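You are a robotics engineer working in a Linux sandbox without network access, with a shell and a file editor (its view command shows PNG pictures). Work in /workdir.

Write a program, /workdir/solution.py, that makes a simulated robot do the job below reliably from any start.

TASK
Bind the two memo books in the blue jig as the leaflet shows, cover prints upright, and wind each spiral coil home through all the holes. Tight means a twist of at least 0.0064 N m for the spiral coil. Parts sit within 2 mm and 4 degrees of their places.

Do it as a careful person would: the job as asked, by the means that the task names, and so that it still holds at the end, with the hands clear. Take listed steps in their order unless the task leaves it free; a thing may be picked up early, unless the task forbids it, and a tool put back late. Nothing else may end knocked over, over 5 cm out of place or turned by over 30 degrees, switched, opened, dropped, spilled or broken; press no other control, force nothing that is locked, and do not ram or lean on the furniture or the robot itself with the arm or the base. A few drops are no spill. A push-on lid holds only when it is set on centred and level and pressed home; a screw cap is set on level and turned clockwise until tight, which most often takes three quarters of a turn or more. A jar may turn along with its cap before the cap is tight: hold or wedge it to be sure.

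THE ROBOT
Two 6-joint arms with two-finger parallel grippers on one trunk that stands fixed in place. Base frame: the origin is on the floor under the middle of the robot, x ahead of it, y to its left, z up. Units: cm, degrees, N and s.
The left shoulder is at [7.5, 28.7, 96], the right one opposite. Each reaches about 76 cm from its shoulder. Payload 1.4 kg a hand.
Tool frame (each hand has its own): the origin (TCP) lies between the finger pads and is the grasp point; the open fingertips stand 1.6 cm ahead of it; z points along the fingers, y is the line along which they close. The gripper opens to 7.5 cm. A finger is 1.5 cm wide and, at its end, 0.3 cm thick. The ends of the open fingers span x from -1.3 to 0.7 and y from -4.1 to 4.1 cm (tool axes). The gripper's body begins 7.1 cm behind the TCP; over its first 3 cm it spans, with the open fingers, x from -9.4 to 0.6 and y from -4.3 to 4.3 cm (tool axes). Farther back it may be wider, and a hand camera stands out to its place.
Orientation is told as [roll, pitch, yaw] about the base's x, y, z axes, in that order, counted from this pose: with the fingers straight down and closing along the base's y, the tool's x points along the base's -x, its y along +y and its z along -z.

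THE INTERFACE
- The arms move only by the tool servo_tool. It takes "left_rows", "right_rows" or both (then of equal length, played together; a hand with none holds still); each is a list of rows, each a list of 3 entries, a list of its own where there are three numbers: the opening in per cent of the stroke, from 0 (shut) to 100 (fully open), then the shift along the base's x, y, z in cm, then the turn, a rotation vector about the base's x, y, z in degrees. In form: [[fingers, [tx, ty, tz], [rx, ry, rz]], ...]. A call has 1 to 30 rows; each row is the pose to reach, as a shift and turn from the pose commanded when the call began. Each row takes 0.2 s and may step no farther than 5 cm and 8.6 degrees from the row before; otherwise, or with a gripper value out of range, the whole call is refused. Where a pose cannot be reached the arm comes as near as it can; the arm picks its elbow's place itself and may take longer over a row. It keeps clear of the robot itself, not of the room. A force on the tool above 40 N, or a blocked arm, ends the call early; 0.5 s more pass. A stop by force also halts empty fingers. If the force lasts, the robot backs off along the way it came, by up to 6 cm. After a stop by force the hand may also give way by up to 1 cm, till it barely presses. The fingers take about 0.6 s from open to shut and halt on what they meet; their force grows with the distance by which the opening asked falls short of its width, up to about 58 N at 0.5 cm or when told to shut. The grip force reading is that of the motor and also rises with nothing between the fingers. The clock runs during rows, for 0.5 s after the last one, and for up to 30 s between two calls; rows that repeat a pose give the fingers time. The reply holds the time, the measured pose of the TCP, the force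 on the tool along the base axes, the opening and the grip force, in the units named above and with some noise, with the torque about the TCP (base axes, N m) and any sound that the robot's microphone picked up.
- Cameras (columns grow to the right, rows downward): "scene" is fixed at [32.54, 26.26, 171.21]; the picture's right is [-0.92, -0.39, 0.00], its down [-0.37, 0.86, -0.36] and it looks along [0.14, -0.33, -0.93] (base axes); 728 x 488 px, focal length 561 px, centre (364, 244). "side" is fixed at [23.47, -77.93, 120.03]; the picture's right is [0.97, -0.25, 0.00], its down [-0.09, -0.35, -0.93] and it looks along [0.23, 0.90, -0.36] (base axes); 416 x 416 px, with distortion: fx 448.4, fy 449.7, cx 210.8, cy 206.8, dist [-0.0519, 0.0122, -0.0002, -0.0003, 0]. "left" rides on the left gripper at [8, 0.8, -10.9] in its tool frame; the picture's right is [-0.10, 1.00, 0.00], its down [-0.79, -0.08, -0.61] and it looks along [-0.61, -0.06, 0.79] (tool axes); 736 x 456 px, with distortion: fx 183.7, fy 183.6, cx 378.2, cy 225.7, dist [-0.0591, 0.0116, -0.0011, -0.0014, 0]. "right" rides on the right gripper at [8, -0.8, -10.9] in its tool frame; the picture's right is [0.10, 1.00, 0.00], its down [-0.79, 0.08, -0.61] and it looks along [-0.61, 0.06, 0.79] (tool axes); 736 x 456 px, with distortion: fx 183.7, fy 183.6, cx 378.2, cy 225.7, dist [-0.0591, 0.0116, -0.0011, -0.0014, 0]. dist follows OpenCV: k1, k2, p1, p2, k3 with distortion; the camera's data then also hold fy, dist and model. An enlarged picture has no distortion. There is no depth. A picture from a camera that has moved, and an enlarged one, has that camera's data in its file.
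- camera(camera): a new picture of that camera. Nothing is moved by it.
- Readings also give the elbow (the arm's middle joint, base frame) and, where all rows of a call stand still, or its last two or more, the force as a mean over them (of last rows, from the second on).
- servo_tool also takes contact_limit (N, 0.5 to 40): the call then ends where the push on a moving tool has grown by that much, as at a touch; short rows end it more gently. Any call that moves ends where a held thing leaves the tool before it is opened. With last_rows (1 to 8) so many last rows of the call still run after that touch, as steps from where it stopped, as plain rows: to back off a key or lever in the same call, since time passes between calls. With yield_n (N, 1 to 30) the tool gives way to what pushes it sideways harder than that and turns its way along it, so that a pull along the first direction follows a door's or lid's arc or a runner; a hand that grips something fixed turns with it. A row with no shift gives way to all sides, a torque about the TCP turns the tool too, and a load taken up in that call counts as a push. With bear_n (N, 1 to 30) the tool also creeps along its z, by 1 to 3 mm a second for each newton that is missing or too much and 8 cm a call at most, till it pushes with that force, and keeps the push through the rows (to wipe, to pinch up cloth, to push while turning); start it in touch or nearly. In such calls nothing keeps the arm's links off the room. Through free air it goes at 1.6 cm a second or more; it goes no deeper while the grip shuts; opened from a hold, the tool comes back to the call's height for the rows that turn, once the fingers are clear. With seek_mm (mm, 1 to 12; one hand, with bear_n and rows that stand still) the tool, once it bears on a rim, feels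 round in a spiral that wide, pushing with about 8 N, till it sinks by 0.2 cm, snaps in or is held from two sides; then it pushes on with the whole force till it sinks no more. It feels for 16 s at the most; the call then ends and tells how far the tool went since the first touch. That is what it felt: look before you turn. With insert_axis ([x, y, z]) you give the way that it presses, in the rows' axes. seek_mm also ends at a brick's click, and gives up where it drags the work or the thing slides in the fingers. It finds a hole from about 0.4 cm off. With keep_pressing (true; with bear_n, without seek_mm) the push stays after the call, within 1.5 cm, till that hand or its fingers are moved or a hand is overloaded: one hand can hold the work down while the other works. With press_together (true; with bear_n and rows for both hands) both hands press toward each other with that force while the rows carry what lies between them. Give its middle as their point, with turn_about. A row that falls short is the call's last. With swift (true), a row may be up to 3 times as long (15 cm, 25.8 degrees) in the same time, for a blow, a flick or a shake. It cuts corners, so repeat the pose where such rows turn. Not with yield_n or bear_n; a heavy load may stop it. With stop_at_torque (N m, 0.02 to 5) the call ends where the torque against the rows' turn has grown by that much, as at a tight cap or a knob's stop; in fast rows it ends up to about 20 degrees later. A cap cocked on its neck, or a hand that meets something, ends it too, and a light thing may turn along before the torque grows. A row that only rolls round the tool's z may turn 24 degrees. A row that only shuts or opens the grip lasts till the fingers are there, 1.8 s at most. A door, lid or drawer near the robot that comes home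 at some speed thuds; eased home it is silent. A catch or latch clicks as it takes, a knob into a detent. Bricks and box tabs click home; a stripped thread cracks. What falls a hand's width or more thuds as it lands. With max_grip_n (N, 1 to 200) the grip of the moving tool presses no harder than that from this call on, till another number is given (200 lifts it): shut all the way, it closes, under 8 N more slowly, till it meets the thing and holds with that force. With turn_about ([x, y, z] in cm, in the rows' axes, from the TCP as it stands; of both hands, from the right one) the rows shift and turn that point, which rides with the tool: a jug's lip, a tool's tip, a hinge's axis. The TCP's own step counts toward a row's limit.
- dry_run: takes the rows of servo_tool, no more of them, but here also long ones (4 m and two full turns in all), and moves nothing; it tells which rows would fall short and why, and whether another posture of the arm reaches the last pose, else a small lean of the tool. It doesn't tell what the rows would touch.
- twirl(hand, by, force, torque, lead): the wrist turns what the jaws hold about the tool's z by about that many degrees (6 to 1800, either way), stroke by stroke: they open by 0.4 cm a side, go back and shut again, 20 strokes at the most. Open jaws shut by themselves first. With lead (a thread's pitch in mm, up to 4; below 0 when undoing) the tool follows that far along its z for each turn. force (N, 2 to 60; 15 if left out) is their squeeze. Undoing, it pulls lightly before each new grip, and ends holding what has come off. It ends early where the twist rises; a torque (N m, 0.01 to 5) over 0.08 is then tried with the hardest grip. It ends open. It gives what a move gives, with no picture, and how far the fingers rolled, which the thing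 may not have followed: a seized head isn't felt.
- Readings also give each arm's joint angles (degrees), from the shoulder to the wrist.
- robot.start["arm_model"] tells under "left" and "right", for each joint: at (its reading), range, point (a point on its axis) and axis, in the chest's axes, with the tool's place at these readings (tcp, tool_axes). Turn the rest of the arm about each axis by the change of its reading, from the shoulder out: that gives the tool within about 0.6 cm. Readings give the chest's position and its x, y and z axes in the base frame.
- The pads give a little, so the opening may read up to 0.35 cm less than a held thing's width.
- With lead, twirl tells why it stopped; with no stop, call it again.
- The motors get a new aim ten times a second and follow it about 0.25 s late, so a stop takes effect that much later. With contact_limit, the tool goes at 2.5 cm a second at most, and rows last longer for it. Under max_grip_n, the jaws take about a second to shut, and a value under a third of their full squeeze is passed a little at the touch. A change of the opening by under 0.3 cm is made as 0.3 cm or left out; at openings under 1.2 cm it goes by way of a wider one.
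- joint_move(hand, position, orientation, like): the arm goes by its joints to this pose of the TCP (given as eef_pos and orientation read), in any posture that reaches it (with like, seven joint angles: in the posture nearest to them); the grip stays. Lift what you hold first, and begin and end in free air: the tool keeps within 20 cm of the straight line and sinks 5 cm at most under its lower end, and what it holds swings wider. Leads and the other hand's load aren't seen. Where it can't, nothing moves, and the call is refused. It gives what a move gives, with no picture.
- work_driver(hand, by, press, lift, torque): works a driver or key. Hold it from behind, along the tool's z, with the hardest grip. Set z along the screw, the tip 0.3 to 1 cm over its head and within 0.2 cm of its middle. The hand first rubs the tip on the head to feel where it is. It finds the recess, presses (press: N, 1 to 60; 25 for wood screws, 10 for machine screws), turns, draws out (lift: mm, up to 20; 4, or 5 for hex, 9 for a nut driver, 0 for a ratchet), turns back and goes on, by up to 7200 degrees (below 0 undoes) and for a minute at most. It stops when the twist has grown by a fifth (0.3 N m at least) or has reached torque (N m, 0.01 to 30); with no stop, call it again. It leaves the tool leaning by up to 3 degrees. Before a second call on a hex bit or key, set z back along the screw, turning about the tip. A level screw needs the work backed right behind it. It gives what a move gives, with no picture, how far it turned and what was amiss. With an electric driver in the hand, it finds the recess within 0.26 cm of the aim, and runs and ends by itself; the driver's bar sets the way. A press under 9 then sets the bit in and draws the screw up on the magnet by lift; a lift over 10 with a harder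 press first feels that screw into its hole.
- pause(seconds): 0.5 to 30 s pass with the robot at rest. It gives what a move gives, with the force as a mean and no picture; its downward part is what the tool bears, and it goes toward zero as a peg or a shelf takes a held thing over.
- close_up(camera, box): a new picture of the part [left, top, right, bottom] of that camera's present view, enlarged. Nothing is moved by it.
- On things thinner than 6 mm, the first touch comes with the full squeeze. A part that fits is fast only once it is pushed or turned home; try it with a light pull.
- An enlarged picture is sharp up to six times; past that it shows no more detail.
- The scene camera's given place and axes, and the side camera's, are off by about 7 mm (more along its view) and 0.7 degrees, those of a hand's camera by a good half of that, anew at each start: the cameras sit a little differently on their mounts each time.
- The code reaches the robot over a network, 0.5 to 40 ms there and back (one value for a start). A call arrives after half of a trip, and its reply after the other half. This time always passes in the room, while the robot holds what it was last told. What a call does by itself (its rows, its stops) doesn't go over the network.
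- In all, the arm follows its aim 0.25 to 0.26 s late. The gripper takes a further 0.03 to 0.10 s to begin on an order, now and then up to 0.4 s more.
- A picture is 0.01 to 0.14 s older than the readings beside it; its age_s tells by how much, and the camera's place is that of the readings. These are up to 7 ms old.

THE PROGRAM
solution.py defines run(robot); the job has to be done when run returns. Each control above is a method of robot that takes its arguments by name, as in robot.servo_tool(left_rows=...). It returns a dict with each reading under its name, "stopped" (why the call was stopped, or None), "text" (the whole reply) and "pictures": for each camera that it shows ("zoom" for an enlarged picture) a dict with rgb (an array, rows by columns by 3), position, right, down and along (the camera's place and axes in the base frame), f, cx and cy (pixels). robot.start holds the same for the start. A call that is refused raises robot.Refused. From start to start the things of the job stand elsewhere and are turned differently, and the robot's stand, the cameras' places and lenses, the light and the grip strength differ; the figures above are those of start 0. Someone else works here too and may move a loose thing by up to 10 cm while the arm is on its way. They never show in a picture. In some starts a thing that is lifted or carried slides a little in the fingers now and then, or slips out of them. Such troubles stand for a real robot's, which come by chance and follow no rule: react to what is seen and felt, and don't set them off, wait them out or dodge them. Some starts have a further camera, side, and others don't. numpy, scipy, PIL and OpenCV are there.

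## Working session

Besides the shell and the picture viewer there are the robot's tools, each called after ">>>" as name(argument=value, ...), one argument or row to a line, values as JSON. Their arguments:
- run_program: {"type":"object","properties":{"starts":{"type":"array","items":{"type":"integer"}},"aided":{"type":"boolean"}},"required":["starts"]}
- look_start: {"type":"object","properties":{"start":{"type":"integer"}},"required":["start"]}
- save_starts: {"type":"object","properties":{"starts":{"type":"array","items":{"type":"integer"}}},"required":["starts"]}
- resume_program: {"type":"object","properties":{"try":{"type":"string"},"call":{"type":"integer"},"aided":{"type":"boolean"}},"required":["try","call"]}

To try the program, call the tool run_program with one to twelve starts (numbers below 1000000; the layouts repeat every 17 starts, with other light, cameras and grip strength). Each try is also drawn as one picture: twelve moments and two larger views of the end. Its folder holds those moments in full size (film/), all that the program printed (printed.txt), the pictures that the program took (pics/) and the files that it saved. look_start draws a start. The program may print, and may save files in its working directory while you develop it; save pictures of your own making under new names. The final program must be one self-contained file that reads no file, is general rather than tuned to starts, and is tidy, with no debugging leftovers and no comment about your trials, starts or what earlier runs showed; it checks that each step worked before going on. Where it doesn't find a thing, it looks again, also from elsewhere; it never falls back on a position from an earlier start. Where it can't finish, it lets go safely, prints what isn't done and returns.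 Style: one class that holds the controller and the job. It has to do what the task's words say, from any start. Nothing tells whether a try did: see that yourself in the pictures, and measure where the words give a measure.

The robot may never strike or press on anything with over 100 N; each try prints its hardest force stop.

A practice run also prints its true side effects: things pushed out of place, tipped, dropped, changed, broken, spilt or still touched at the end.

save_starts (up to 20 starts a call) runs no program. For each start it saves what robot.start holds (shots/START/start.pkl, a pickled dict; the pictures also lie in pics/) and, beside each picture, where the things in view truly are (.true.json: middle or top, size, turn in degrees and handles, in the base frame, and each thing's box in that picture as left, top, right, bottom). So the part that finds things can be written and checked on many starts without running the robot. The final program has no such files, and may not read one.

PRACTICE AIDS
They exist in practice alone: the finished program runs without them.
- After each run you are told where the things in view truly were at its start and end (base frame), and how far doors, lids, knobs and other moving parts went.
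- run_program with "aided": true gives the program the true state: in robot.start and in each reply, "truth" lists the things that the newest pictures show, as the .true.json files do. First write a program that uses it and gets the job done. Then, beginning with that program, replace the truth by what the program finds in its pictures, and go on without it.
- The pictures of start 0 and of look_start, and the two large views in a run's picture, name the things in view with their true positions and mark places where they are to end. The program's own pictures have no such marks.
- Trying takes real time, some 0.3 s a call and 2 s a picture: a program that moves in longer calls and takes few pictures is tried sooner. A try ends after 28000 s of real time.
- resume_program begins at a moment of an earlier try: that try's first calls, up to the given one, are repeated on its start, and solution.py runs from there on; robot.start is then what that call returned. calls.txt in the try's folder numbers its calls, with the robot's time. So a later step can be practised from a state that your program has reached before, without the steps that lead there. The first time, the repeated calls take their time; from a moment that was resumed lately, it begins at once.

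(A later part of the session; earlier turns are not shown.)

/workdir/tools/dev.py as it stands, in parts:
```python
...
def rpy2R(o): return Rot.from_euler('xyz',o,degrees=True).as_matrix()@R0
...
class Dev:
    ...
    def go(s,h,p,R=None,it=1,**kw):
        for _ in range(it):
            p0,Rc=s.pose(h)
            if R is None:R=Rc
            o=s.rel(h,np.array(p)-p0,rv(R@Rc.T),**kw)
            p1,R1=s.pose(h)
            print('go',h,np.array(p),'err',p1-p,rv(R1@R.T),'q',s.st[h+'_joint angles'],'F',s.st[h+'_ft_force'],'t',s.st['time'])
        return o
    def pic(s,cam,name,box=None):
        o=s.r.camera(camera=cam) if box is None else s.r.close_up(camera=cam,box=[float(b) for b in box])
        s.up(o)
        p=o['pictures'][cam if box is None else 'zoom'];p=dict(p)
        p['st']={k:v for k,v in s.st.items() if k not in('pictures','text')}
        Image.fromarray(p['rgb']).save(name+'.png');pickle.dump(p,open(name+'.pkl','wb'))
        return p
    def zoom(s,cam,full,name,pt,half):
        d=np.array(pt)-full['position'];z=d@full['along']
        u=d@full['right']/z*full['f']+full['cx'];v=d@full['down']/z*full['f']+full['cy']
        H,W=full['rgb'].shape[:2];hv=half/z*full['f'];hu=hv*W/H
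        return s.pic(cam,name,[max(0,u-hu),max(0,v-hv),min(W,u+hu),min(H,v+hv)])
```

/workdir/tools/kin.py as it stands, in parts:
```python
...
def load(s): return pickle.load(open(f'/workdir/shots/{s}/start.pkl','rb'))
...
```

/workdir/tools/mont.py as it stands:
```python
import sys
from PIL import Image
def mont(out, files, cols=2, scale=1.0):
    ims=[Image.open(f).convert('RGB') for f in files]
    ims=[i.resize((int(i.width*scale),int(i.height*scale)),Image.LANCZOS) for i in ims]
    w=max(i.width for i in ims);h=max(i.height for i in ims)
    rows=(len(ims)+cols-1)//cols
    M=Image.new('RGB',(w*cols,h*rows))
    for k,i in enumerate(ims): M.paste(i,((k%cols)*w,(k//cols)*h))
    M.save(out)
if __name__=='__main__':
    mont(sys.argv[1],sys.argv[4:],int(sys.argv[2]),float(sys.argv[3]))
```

View /workdir/v/a.png

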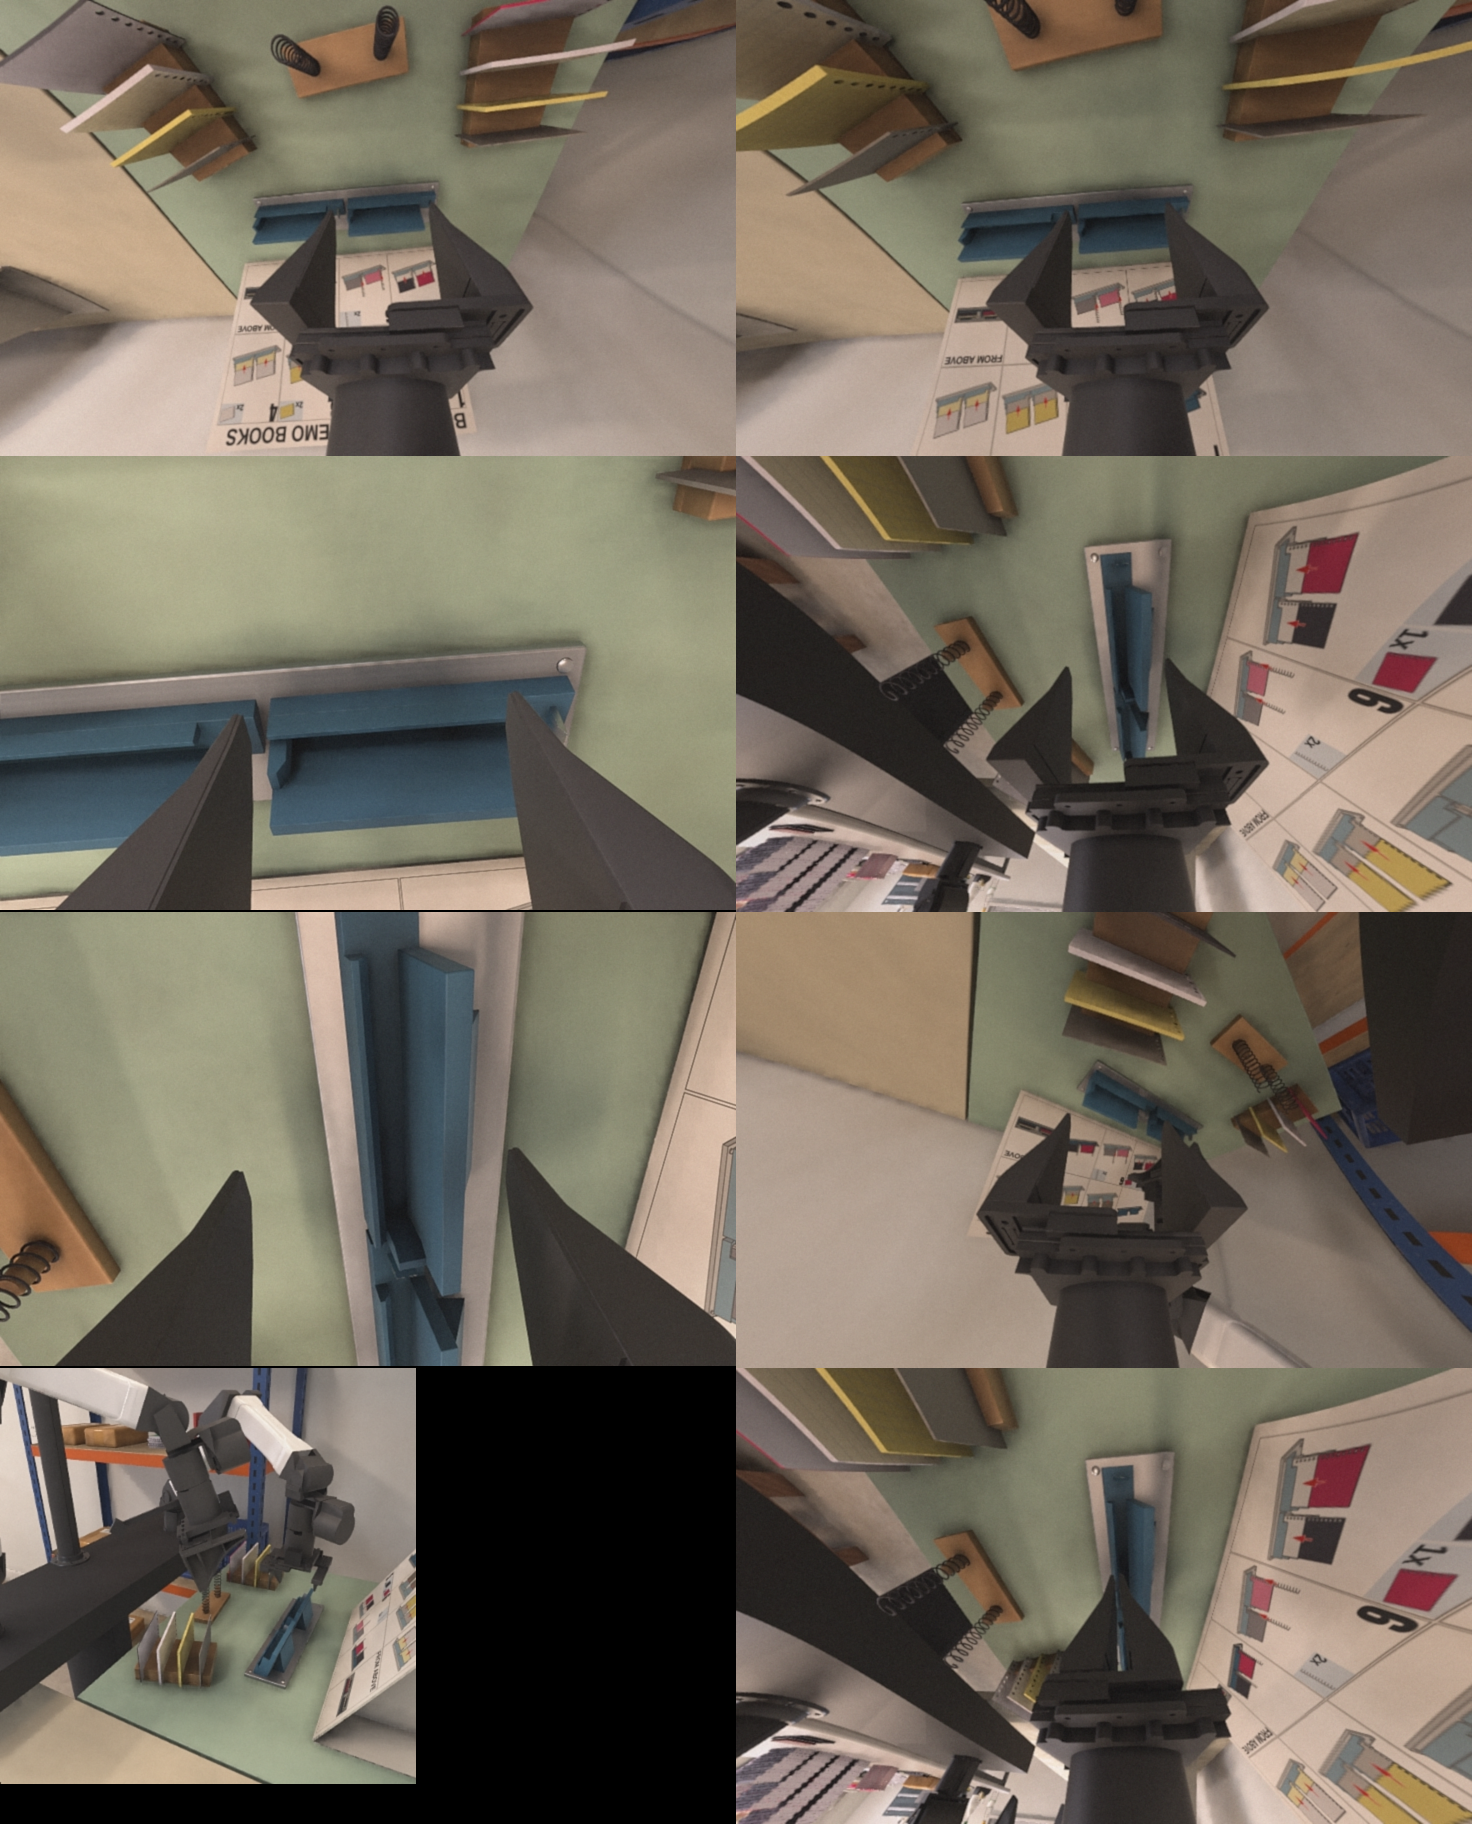

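```bash
cd /workdir; python3 - <<'EOF'
import sys; sys.path.insert(0,'tools')
from kin import *
for s in range(17):
    d=load(s);p=d['pictures']['side'];print(s,p['position'],p['f'],p['rgb'].shape,p['along'], d['pictures']['left']['dist'], d['pictures']['left']['cx'], d['pictures']['right']['cx'],d['pictures']['scene'].get('dist'))
EOF
cat > solution.py <<'EOF'
import sys; sys.path.insert(0,'/workdir/tools')
from dev import *
def run(robot):
    d=Dev(robot)
    J=np.array([45.7,7.5,74.])
    d.go('right',[28,-35,100],rpy2R([0,0,0]),it=1)
    d.go('left',[30,30,100],rpy2R([0,0,0]),it=1)
    k=0
    for cam in ('scene','side'):
        f=d.pic(cam,f'f_{cam}')
        d.zoom(cam,f,f'j{k:02d}',J+[0,0,2],14);k+=1
        for y in (-11,0,11):
            d.zoom(cam,f,f'j{k:02d}',J+[0,y,2],5);k+=1
    def look(h,p,o,ys,half=6):
        nonlocal k
        d.go(h,p,rpy2R(o),it=2,hold=3)
        f=d.pic(h,f'f{k:02d}')
        for y in ys:
            d.zoom(h,f,f'j{k:02d}',J+[0,y,2.5],half);k+=1
    look('left',[40,24,92],[0,0,0],[8],10)
    look('left',[45,24,88],[-20,0,-90],[12,4],5)
    look('left',[46,24,82],[-45,0,-90],[12],5)
    look('left',[46,20,88],[0,0,-90],[12,0],6)
    look('left',[44,12,88],[0,0,-45],[12,0],7)
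    look('left',[44,10,88],[0,-15,0],[12,0,-10],7)
    look('left',[48,15,88],[0,0,0],[12,0],7)
    d.go('left',[35,30,100],rpy2R([0,0,0]),it=1)
    d.go('right',[38,-12,96],rpy2R([0,0,45]),it=1)
    look('right',[45,-8,88],[20,0,90],[-12,-4],5)
    look('right',[45,-9,82],[45,0,90],[-12],5)
    look('right',[44,-3,88],[0,0,45],[-12,0],7)
EOF
```

```text
0 [ 23.47 -77.93 120.03] 448.4 (416, 416, 3) [ 0.2326  0.9033 -0.3605] [-0.0591  0.0116 -0.0011 -0.0014  0.    ] 378.2 378.2 None
1 [  -4.08 -102.6   126.97] 526.5 (416, 416, 3) [ 0.3488  0.8882 -0.2989] [-0.0591  0.0116 -0.0011 -0.0014  0.    ] 378.2 378.2 None
2 [ 62.61 -58.85 122.2 ] 379.4 (416, 416, 3) [-0.4156  0.7979 -0.4366] [-0.0591  0.0116 -0.0011 -0.0014  0.    ] 378.2 378.2 None
3 [ 59.57 -89.02 107.98] 526.5 (416, 416, 3) [-0.192   0.9688 -0.1568] [-0.0591  0.0116 -0.0011 -0.0014  0.    ] 378.2 378.2 None
4 [ 22.13 -62.94 111.91] 411.3 (416, 416, 3) [ 0.2998  0.9147 -0.2711] [-0.0591  0.0116 -0.0011 -0.0014  0.    ] 378.2 378.2 None
5 [-10.16 -97.88 140.81] 526.5 (416, 416, 3) [ 0.3558  0.836  -0.4177] [-0.0591  0.0116 -0.0011 -0.0014  0.    ] 378.2 378.2 None
6 [ -3.2  -99.8  118.06] 526.5 (416, 416, 3) [ 0.441   0.8692 -0.2236] [-0.0591  0.0116 -0.0011 -0.0014  0.    ] 378.2 378.2 None
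7 [ 46.92 -64.85 120.06] 391.8 (416, 416, 3) [-0.2337  0.8896 -0.3924] [-0.0591  0.0116 -0.0011 -0.0014  0.    ] 378.2 378.2 None
8 [ 15.94 -61.23 120.66] 405.0 (416, 416, 3) [ 0.3694  0.8579 -0.3572] [-0.0591  0.0116 -0.0011 -0.0014  0.    ] 378.2 378.2 None
9 [  4.42 -68.54 106.86] 526.5 (416, 416, 3) [ 0.5135  0.8337 -0.2032] [-0.0591  0.0116 -0.0011 -0.0014  0.    ] 378.2 378.2 None
10 [ -4.18 -74.72 115.8 ] 479.6 (416, 416, 3) [ 0.4256  0.8724 -0.2403] [-0.0591  0.0116 -0.0011 -0.0014  0.    ] 378.2 378.2 None
11 [ -10.19 -110.84  130.68] 526.5 (416, 416, 3) [ 0.3932  0.8658 -0.3094] [-0.0591  0.0116 -0.0011 -0.0014  0.    ] 378.2 378.2 None
12 [ -49.34 -126.24  141.1 ] 526.5 (416, 416, 3) [ 0.512   0.7964 -0.322 ] [-0.0591  0.0116 -0.0011 -0.0014  0.    ] 378.2 378.2 None
13 [ 42.85 -81.6  111.24] 526.5 (416, 416, 3) [-0.082   0.9788 -0.1875] [-0.0591  0.0116 -0.0011 -0.0014  0.    ] 378.2 378.2 None
14 [ 45.89 -73.07 109.74] 486.7 (416, 416, 3) [-0.1542  0.9632 -0.2201] [-0.0591  0.0116 -0.0011 -0.0014  0.    ] 378.2 378.2 None
15 [  17.72 -104.49  131.41] 526.5 (416, 416, 3) [ 0.2367  0.906  -0.351 ] [-0.0591  0.0116 -0.0011 -0.0014  0.    ] 378.2 378.2 None
16 [ -48.13 -130.65  143.48] 526.5 (416, 416, 3) [ 0.4963  0.8142 -0.3012] [-0.0591  0.0116 -0.0011 -0.0014  0.    ] 378.2 378.2 None
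```

>>> run_program(
  starts=[2],
)

```text
start 2: the program ran to its end; ended at 49 s after 62 calls; force stops 0; side effects: none; picture: runs/004_start2/film.png
truly, at the start (base frame, cm): back board middle [35.5, 33.0, 78.4], turned -87.0 degrees; squared block middle [31.9, 32.8, 78.4], turned -87.0 degrees; ruled block middle [28.3, 32.6, 78.4], turned -87.0 degrees; front cover middle [24.7, 32.4, 78.4], turned -87.0 degrees; back board middle [35.5, -7.5, 78.4], turned -71.0 degrees; squared block middle [32.1, -8.6, 78.4], turned -71.0 degrees; ruled block middle [28.7, -9.8, 78.4], turned -71.0 degrees; front cover middle [25.3, -11.0, 78.4], turned -71.0 degrees; spiral coil middle [26.1, 16.6, 80.1], turned -83.0 degrees; spiral coil middle [27.0, 8.7, 80.1], turned -83.0 degrees; sheet rack middle [30.1, 32.7, 75.3], turned -87.0 degrees; sheet rack middle [30.4, -9.2, 75.3], turned -71.0 degrees; peg board middle [26.6, 12.7, 76.1], turned -83.0 degrees; leaflet middle [67.2, 5.8, 87.3], turned -89.0 degrees
truly, at the end (base frame, cm): back board middle [35.5, 33.0, 78.4], turned -87.0 degrees; squared block middle [31.9, 32.8, 78.4], turned -87.0 degrees; ruled block middle [28.3, 32.6, 78.4], turned -87.0 degrees; front cover middle [24.7, 32.4, 78.4], turned -87.0 degrees; back board middle [35.5, -7.5, 78.4], turned -71.0 degrees; squared block middle [32.1, -8.6, 78.4], turned -71.0 degrees; ruled block middle [28.7, -9.8, 78.4], turned -71.0 degrees; front cover middle [25.3, -11.0, 78.4], turned -71.0 degrees; spiral coil middle [26.1, 16.6, 80.1], turned -83.0 degrees; spiral coil middle [27.0, 8.7, 80.1], turned -83.0 degrees; sheet rack middle [30.4, -9.2, 75.3], turned -71.0 degrees; sheet rack middle [30.1, 32.7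, 75.3], turned -87.0 degrees; leaflet middle [67.2, 5.8, 87.3], turned -89.0 degrees; peg board middle [26.6, 12.7, 76.1], turned -83.0 degrees
9 18.5 ] q [12.4, 48.7, 0.0, 58.0, 83.0, 83.8, -59.7] F [-0.3, 0.2, 0.1] t 14.3
go left [46 24 82] err [ 0.22 -0.75  6.41] [  4.66 -33.11  17.34] q [12.4, 48.8, 0.0, 58.2, 83.0, 83.8, -60.5] F [-1.0, 0.8, 0.0] t 15.9
go left [46 24 82] err [ 0.13 -0.7   6.19] [  4.6  -32.81  16.93] q [12.3, 49.0, 0.0, 58.4, 83.0, 83.7, -61.0] F [-3.0, 0.3, 0.1] t 16.6
go left [46 20 88] err [-2.65  0.28 -0.94] [2.77 7.51 0.58] q [20.6, 39.4, 0.0, 77.6, 71.0, 89.9, -68.8] F [6.1, -2.1, -0.5] t 18.9
go left [46 20 88] err [-0.04 -0.26 -0.04] [ 0.2 -0.2 -0.3] q [20.3, 36.8, 0.0, 78.9, 64.2, 90.3, -70.1] F [4.7, -2.3, 0.7] t 20.4
go left [44 12 88] err [0.25 0.22 1.23] [ 0.2  -1.49 -1.09] q [27.2, 44.9, 0.0, 62.1, 71.9, 90.9, -18.8] F [-6.1, 3.7, -1.5] t 23.8
go left [44 12 88] err [0.11 0.2  0.37] [ 0.64 -0.49  0.1 ] q [27.2, 46.1, 0.0, 62.1, 71.6, 90.8, -17.7] F [-3.9, 1.8, 0.7] t 25.1
go left [44 10 88] err [-0.16  0.02 -1.69] [-0.29  2.2  -0.17] q [27.3, 35.9, 0.0, 83.1, 49.5, 95.5, 26.7] F [5.9, -2.5, -0.4] t 28.5
go left [44 10 88] err [ 0.15 -0.01  0.21] [-0.39 -0.5  -0.01] q [27.7, 33.2, 0.0, 83.2, 49.6, 96.7, 26.9] F [5.1, -2.1, 0.2] t 29.8
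go left [48 15 88] err [0.03 0.   0.94] [ 0.42 -1.7   1.21] q [18.1, 52.4, 0.0, 49.1, 77.0, 91.0, 19.3] F [-6.7, 2.4, -2.2] t 32.7
go left [48 15 88] err [ 0.27 -0.13  0.33] [-0.3 -0.8 -0.1] q [17.9, 54.6, 0.0, 46.5, 78.0, 89.9, 17.8] F [-1.4, 0.2, 1.1] t 34.0
go left [ 35  30 100] err [ 0.28 -0.07 -0.93] [0.2 1.3 0.3] q [0.2, 15.4, 0.0, 84.8, 81.0, 90.2, 0.5] F [4.4, -1.2, 1.2] t 37.2
go right [ 38 -12  96] err [0.   0.07 0.55] [ 0.42 -0.28 -0.5 ] q [30.9, 31.3, 0.0, 67.9, 80.5, 89.8, -13.5] F [-5.4, -3.6, -2.3] t 39.8
go right [45 -8 88] err [-4.16 -2.25  4.67] [ -4.55 -11.48 -25.2 ] q [30.8, 46.2, 0.0, 52.8, 87.0, 84.5, -33.9] F [-8.5, -3.6, -1.9] t 41.2
go right [45 -8 88] err [-4.1  -2.27  4.42] [ -4.23 -10.84 -23.53] q [30.7, 46.9, 0.0, 52.3, 87.4, 84.1, -35.7] F [-7.3, -3.9, -2.1] t 41.9
go right [45 -9 82] err [-4.05 -1.25 10.39] [ -8.75 -35.19 -22.05] q [30.5, 46.9, 0.0, 52.3, 87.3, 83.6, -36.4] F [-5.8, -1.5, -0.6] t 43.5
go right [45 -9 82] err [-4.01 -1.29  9.67] [ -8.74 -33.95 -21.51] q [30.3, 48.3, 0.0, 51.7, 87.7, 83.0, -37.3] F [-6.1, -3.7, -1.8] t 44.2
go right [44 -3 88] err [0.18 0.29 0.68] [ 2.12 -0.41  0.92] q [35.9, 66.2, 0.0, 23.4, 88.8, 88.5, -10.0] F [0.1, -0.7, 1.4] t 46.7
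go right [44 -3 88] err [-0.21 -0.28 -0.31] [ 0.    0.42 -0.4 ] q [36.0, 65.4, 0.0, 27.5, 87.4, 89.8, -8.6] F [-1.6, -0.8, 1.4] t 48.0
```

```bash
cd /workdir/runs/004_start2; ls j*.png; python3 ../../tools/mont.py ../../v/a.png 4 0.5 j*.png
```

```text
j00.png
j01.png
j02.png
j03.png
j04.png
j05.png
j06.png
j07.png
j08.png
j09.png
j10.png
j11.png
j12.png
j13.png
j14.png
j15.png
j16.png
j17.png
j18.png
j19.png
j20.png
j21.png
j22.png
j23.png
j24.png
j25.png
```

View /workdir/v/a.png

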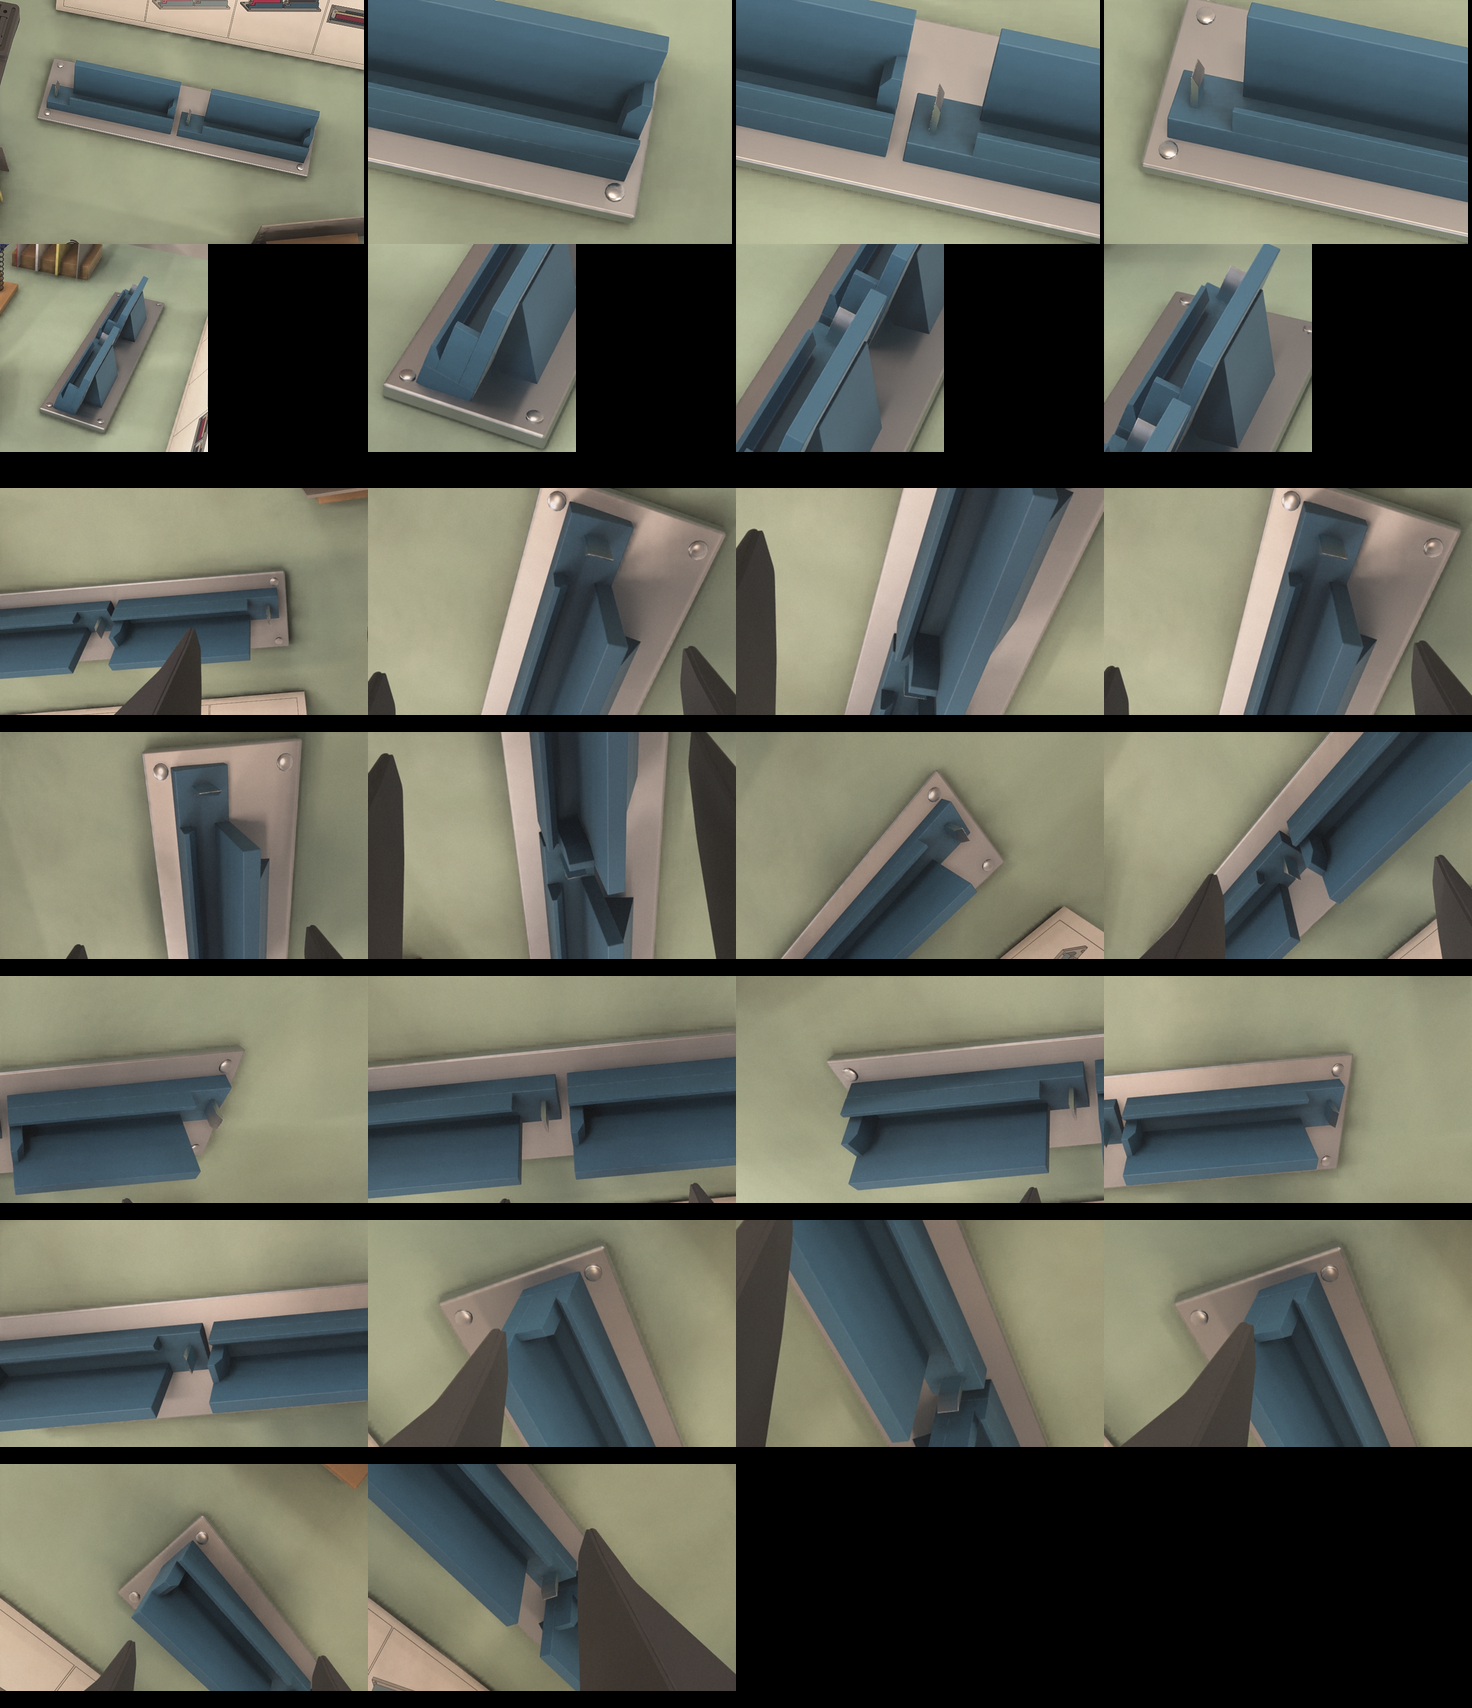

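```bash
cd /workdir/runs/004_start2; python3 - <<'EOF'
from PIL import Image
import numpy as np
def g(n,s=1,box=None):
    a=np.array(Image.open(n)).astype(float)/255
    a=(a**0.7*255).astype('u1');i=Image.fromarray(a)
    if box:i=i.crop(box)
    return i.resize((int(i.width*s),int(i.height*s)),Image.BICUBIC)
M=Image.new('RGB',(1560,976))
M.paste(g('j02.png'),(0,0));M.paste(g('j03.png'),(0,488));M.paste(g('j05.png',2),(728,0))
M.save('../../v/a.png')
EOF
```

```text
(no output)
```

View /workdir/v/a.png

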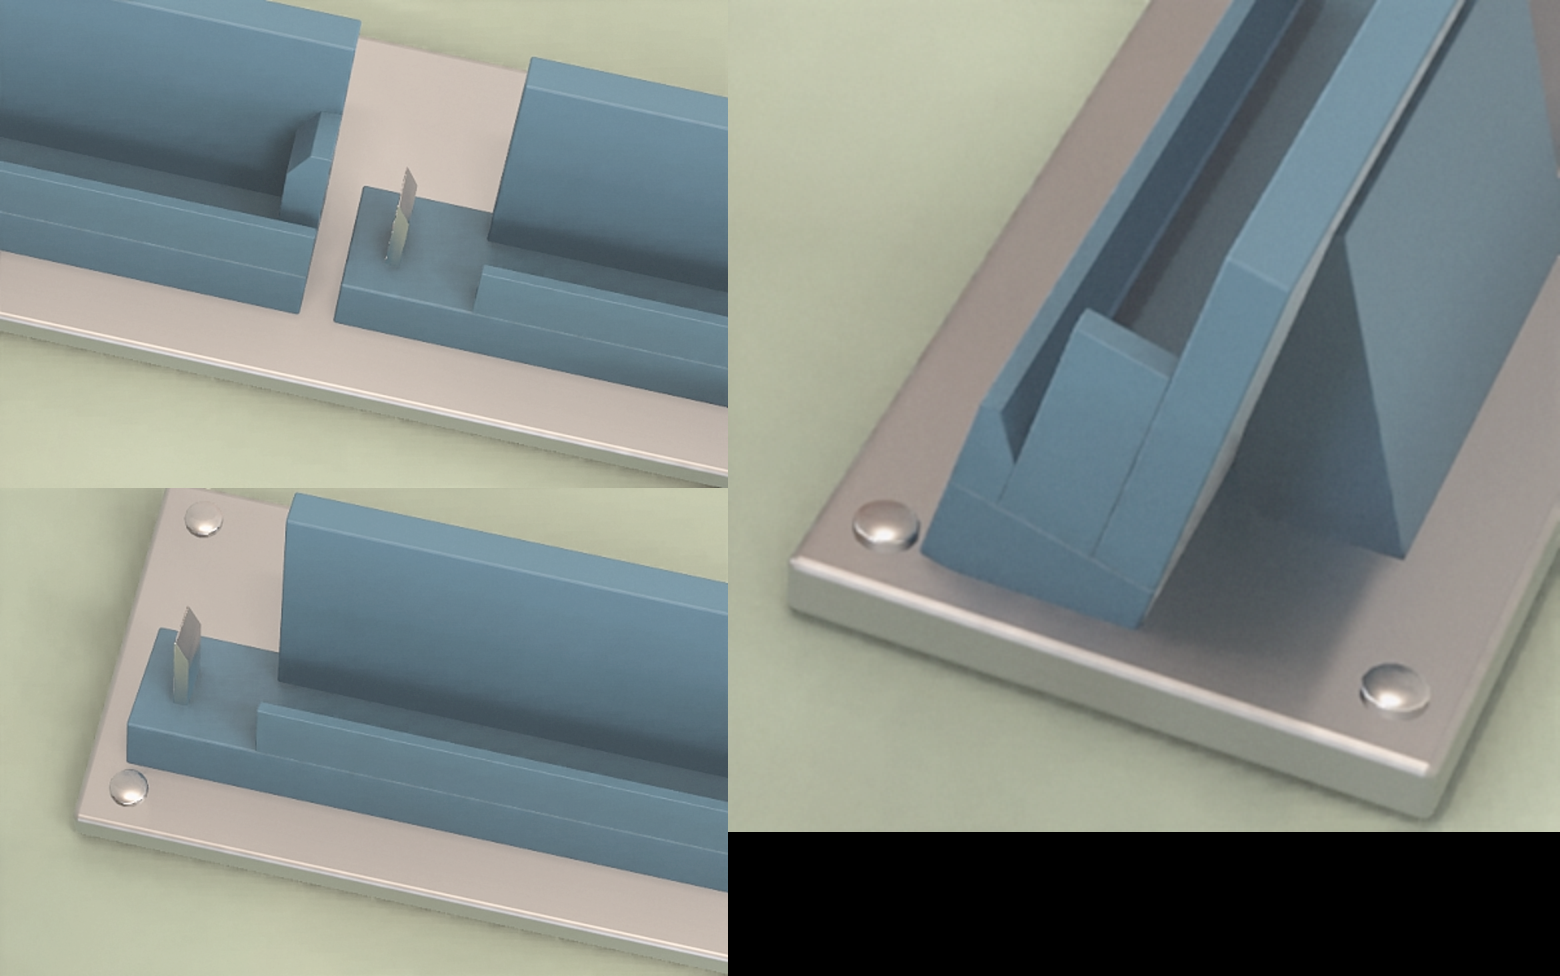

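```bash
cd /workdir; cat > tools/vis.py <<'EOF'
import numpy as np, cv2, pickle
from scipy.spatial import ConvexHull
from scipy.spatial.transform import Rotation as Rot
from scipy.optimize import least_squares
np.set_printoptions(precision=3,suppress=True,linewidth=200)
def rot(v): return Rot.from_rotvec(v,degrees=True).as_matrix()
class View:
    def __init__(s,p):
        if isinstance(p,str):p=pickle.load(open(p,'rb'))
        s.p=p;s.rgb=p['rgb'];s.c=np.array(p['position'],float)
        U,_,V=np.linalg.svd(np.array([p['right'],p['down'],p['along']]));s.A=U@V
        s.f=np.array([p['f'],p.get('fy',p['f'])]);s.o=np.array([p['cx'],p['cy']])-.5;s.k=p.get('dist')
        s.g=None
    def proj(s,P):
        q=(P-s.c)@s.A.T;x=q[...,:2]/np.maximum(q[...,2:],1e-3)
        if s.k is not None:
            k1,k2,p1,p2,_=s.k;a,b=x[...,0],x[...,1];r=a*a+b*b;g=1+k1*r+k2*r*r
            x=np.stack([a*g+2*p1*a*b+p2*(r+2*a*a),b*g+p1*(r+2*b*b)+2*p2*a*b],-1)
        return x*s.f+s.o
    def ray(s,uv):
        x=(np.array(uv,float)-s.o)/s.f
        if s.k is not None:
            x=cv2.undistortPointsIter(x.reshape(-1,1,2),np.eye(3),np.array(s.k),None,None,(3,40,1e-7)).reshape(x.shape)
        d=np.concatenate([x,np.ones(x.shape[:-1]+(1,))],-1)@s.A
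        return d/np.linalg.norm(d,axis=-1,keepdims=True)
    def atz(s,uv,z):
        d=s.ray(uv);return s.c+d*((z-s.c[2])/d[...,2:])
EOF
cat > tools/jigfit0.py <<'EOF'
from vis import *
P0=dict(t=15,x0=45.7,z0=75.6,y0=-7,pitch=15.2,tw=.8,H=5.5,ts=.6,Lw=11,Lf=13.7,ns=1.4,nf=2.2,hl=1.5,hc=.6,tt=.3,hs=3,hsc=2,tts=.3,px0=41.7,px1=49.7,py0=-8.5,py1=23.5,pz=74.8)
def pt(p,k,n,y,u):
    t=np.radians(p['t']);N=np.array([-np.cos(t),0,np.sin(t)]);U=np.array([np.sin(t),0,np.cos(t)])
    if u=='b': u=(p['pz']-p['z0']-n*N[2])/U[2]
    return np.array([p['x0'],p['y0']+k*p['pitch']+y,p['z0']])+n*N+u*U
M={'j02':[(1,'-tw','-ts','H',360,21),(1,'0','-ts','H',354,49),(1,'0','-ts','hs',341,113),(1,'ns','-ts','hs',332,159),(1,'ns','-ts+tts','hs',312,157),(1,'0','-ts+tts','hs',321,112),(1,'ns','0','hsc',288,176),(1,'nf','-ts','hl',316,238),(1,'nf-tt','-ts','hl',317,229),(1,'nf','-ts','0',305,278),(1,'nf','-ts','"b"',299,313),
(0,'-tw','Lw','H',532,58),(0,'0','Lw','H',526,85),(0,'0','Lw','0',488,240),(0,'-tw','Lf','0',363,186),(0,'nf','Lf','0',341,284),(0,'nf','Lf','"b"',334,321),(0,'nf','Lw','hl',482,274),(0,'nf-tt','Lw','hl',484,265),(0,'nf','Lw','0',474,309)],
'j03':[(1,'-tw','Lw','H',295,5),(1,'0','Lw','H',288,32),(1,'0','Lw','0',279,193),(1,'-tw','Lf','0',159,141),(1,'nf','Lf','0',128,236),(1,'nf','Lf','"b"',127,274),(1,'nf','Lw','hl',258,225),(1,'nf','Lw','0',256,261),(None,'px0','py1','pz',78,329),(None,'px0','py1','74',79,346)],
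'j05':[(k,a,b,c,(u-728)/2,v/2) for k,a,b,c,u,v in [(0,'0','-ts','H',1226,262),(0,'-tw','-ts','H',1287,291),(0,'ns','-ts','hs',1079,333),(0,'ns','-ts+tts','hs',1086,311),(0,'0','-ts','hs',1168,377),(0,'nf','-ts','hl',980,403),(0,'nf-tt','-ts','hl',1001,412),(0,'ns','-ts','hc',1016,463),(0,'nf','-ts','0',945,482),(0,'nf','-ts','"b"',921,552),(0,'-tw','-ts','0',1152,592),(0,'-tw','-ts','"b"',1141,626),(0,'0','-ts','0',1093,556),(0,'ns','-ts','0',1000,503),(None,'px0','py0','pz',790,560),(None,'px1','py0','pz',1432,773),(None,'px1','py0','74',1428,820),(None,'px0','py0','74',791,607)]]}
V={k:View(f'/workdir/runs/004_start2/{k}.pkl') for k in M}
keys=list(P0)
def res(x):
    p=dict(zip(keys,x));r=[];c=x[len(keys):].reshape(2,6)
    for im,L in M.items():
        cc=c[int(im=='j05')]
        for k,a,b,d,u,v in L:
            e=[eval(z,dict(p)) for z in(a,b,d)]
            X=np.array(e) if k is None else pt(p,k,*e)
            X=rot(cc[3:])@(X-V[im].c)+V[im].c+cc[:3]
            r+=list(V[im].proj(X)-[u,v])
    return np.r_[r,c.ravel()/np.tile([.5,.5,.5,.5,.5,.5],2)]
s=least_squares(res,np.r_[list(P0.values()),np.zeros(12)],loss='soft_l1')
print({k:round(float(v),2) for k,v in zip(keys,s.x)},s.x[len(keys):],np.abs(s.fun).mean(),np.abs(s.fun).max())
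EOF
cd tools; python3 jigfit0.py
```

```text
{'t': 14.77, 'x0': 46.21, 'z0': 75.51, 'y0': -5.25, 'pitch': 15.48, 'tw': 0.75, 'H': 5.01, 'ts': 0.78, 'Lw': 11.25, 'Lf': 13.97, 'ns': 1.25, 'nf': 1.9, 'hl': 1.28, 'hc': 0.74, 'tt': 0.23, 'hs': 2.99, 'hsc': 2.23, 'tts': 0.39, 'px0': 42.66, 'px1': 50.66, 'py0': -6.85, 'py1': 24.88, 'pz': 74.75} [ 0.07  -0.033  0.064 -0.388 -0.127 -0.368 -0.07   0.033  0.003  0.194 -0.093  0.167] 0.8114873588818803 3.312694688471794
```

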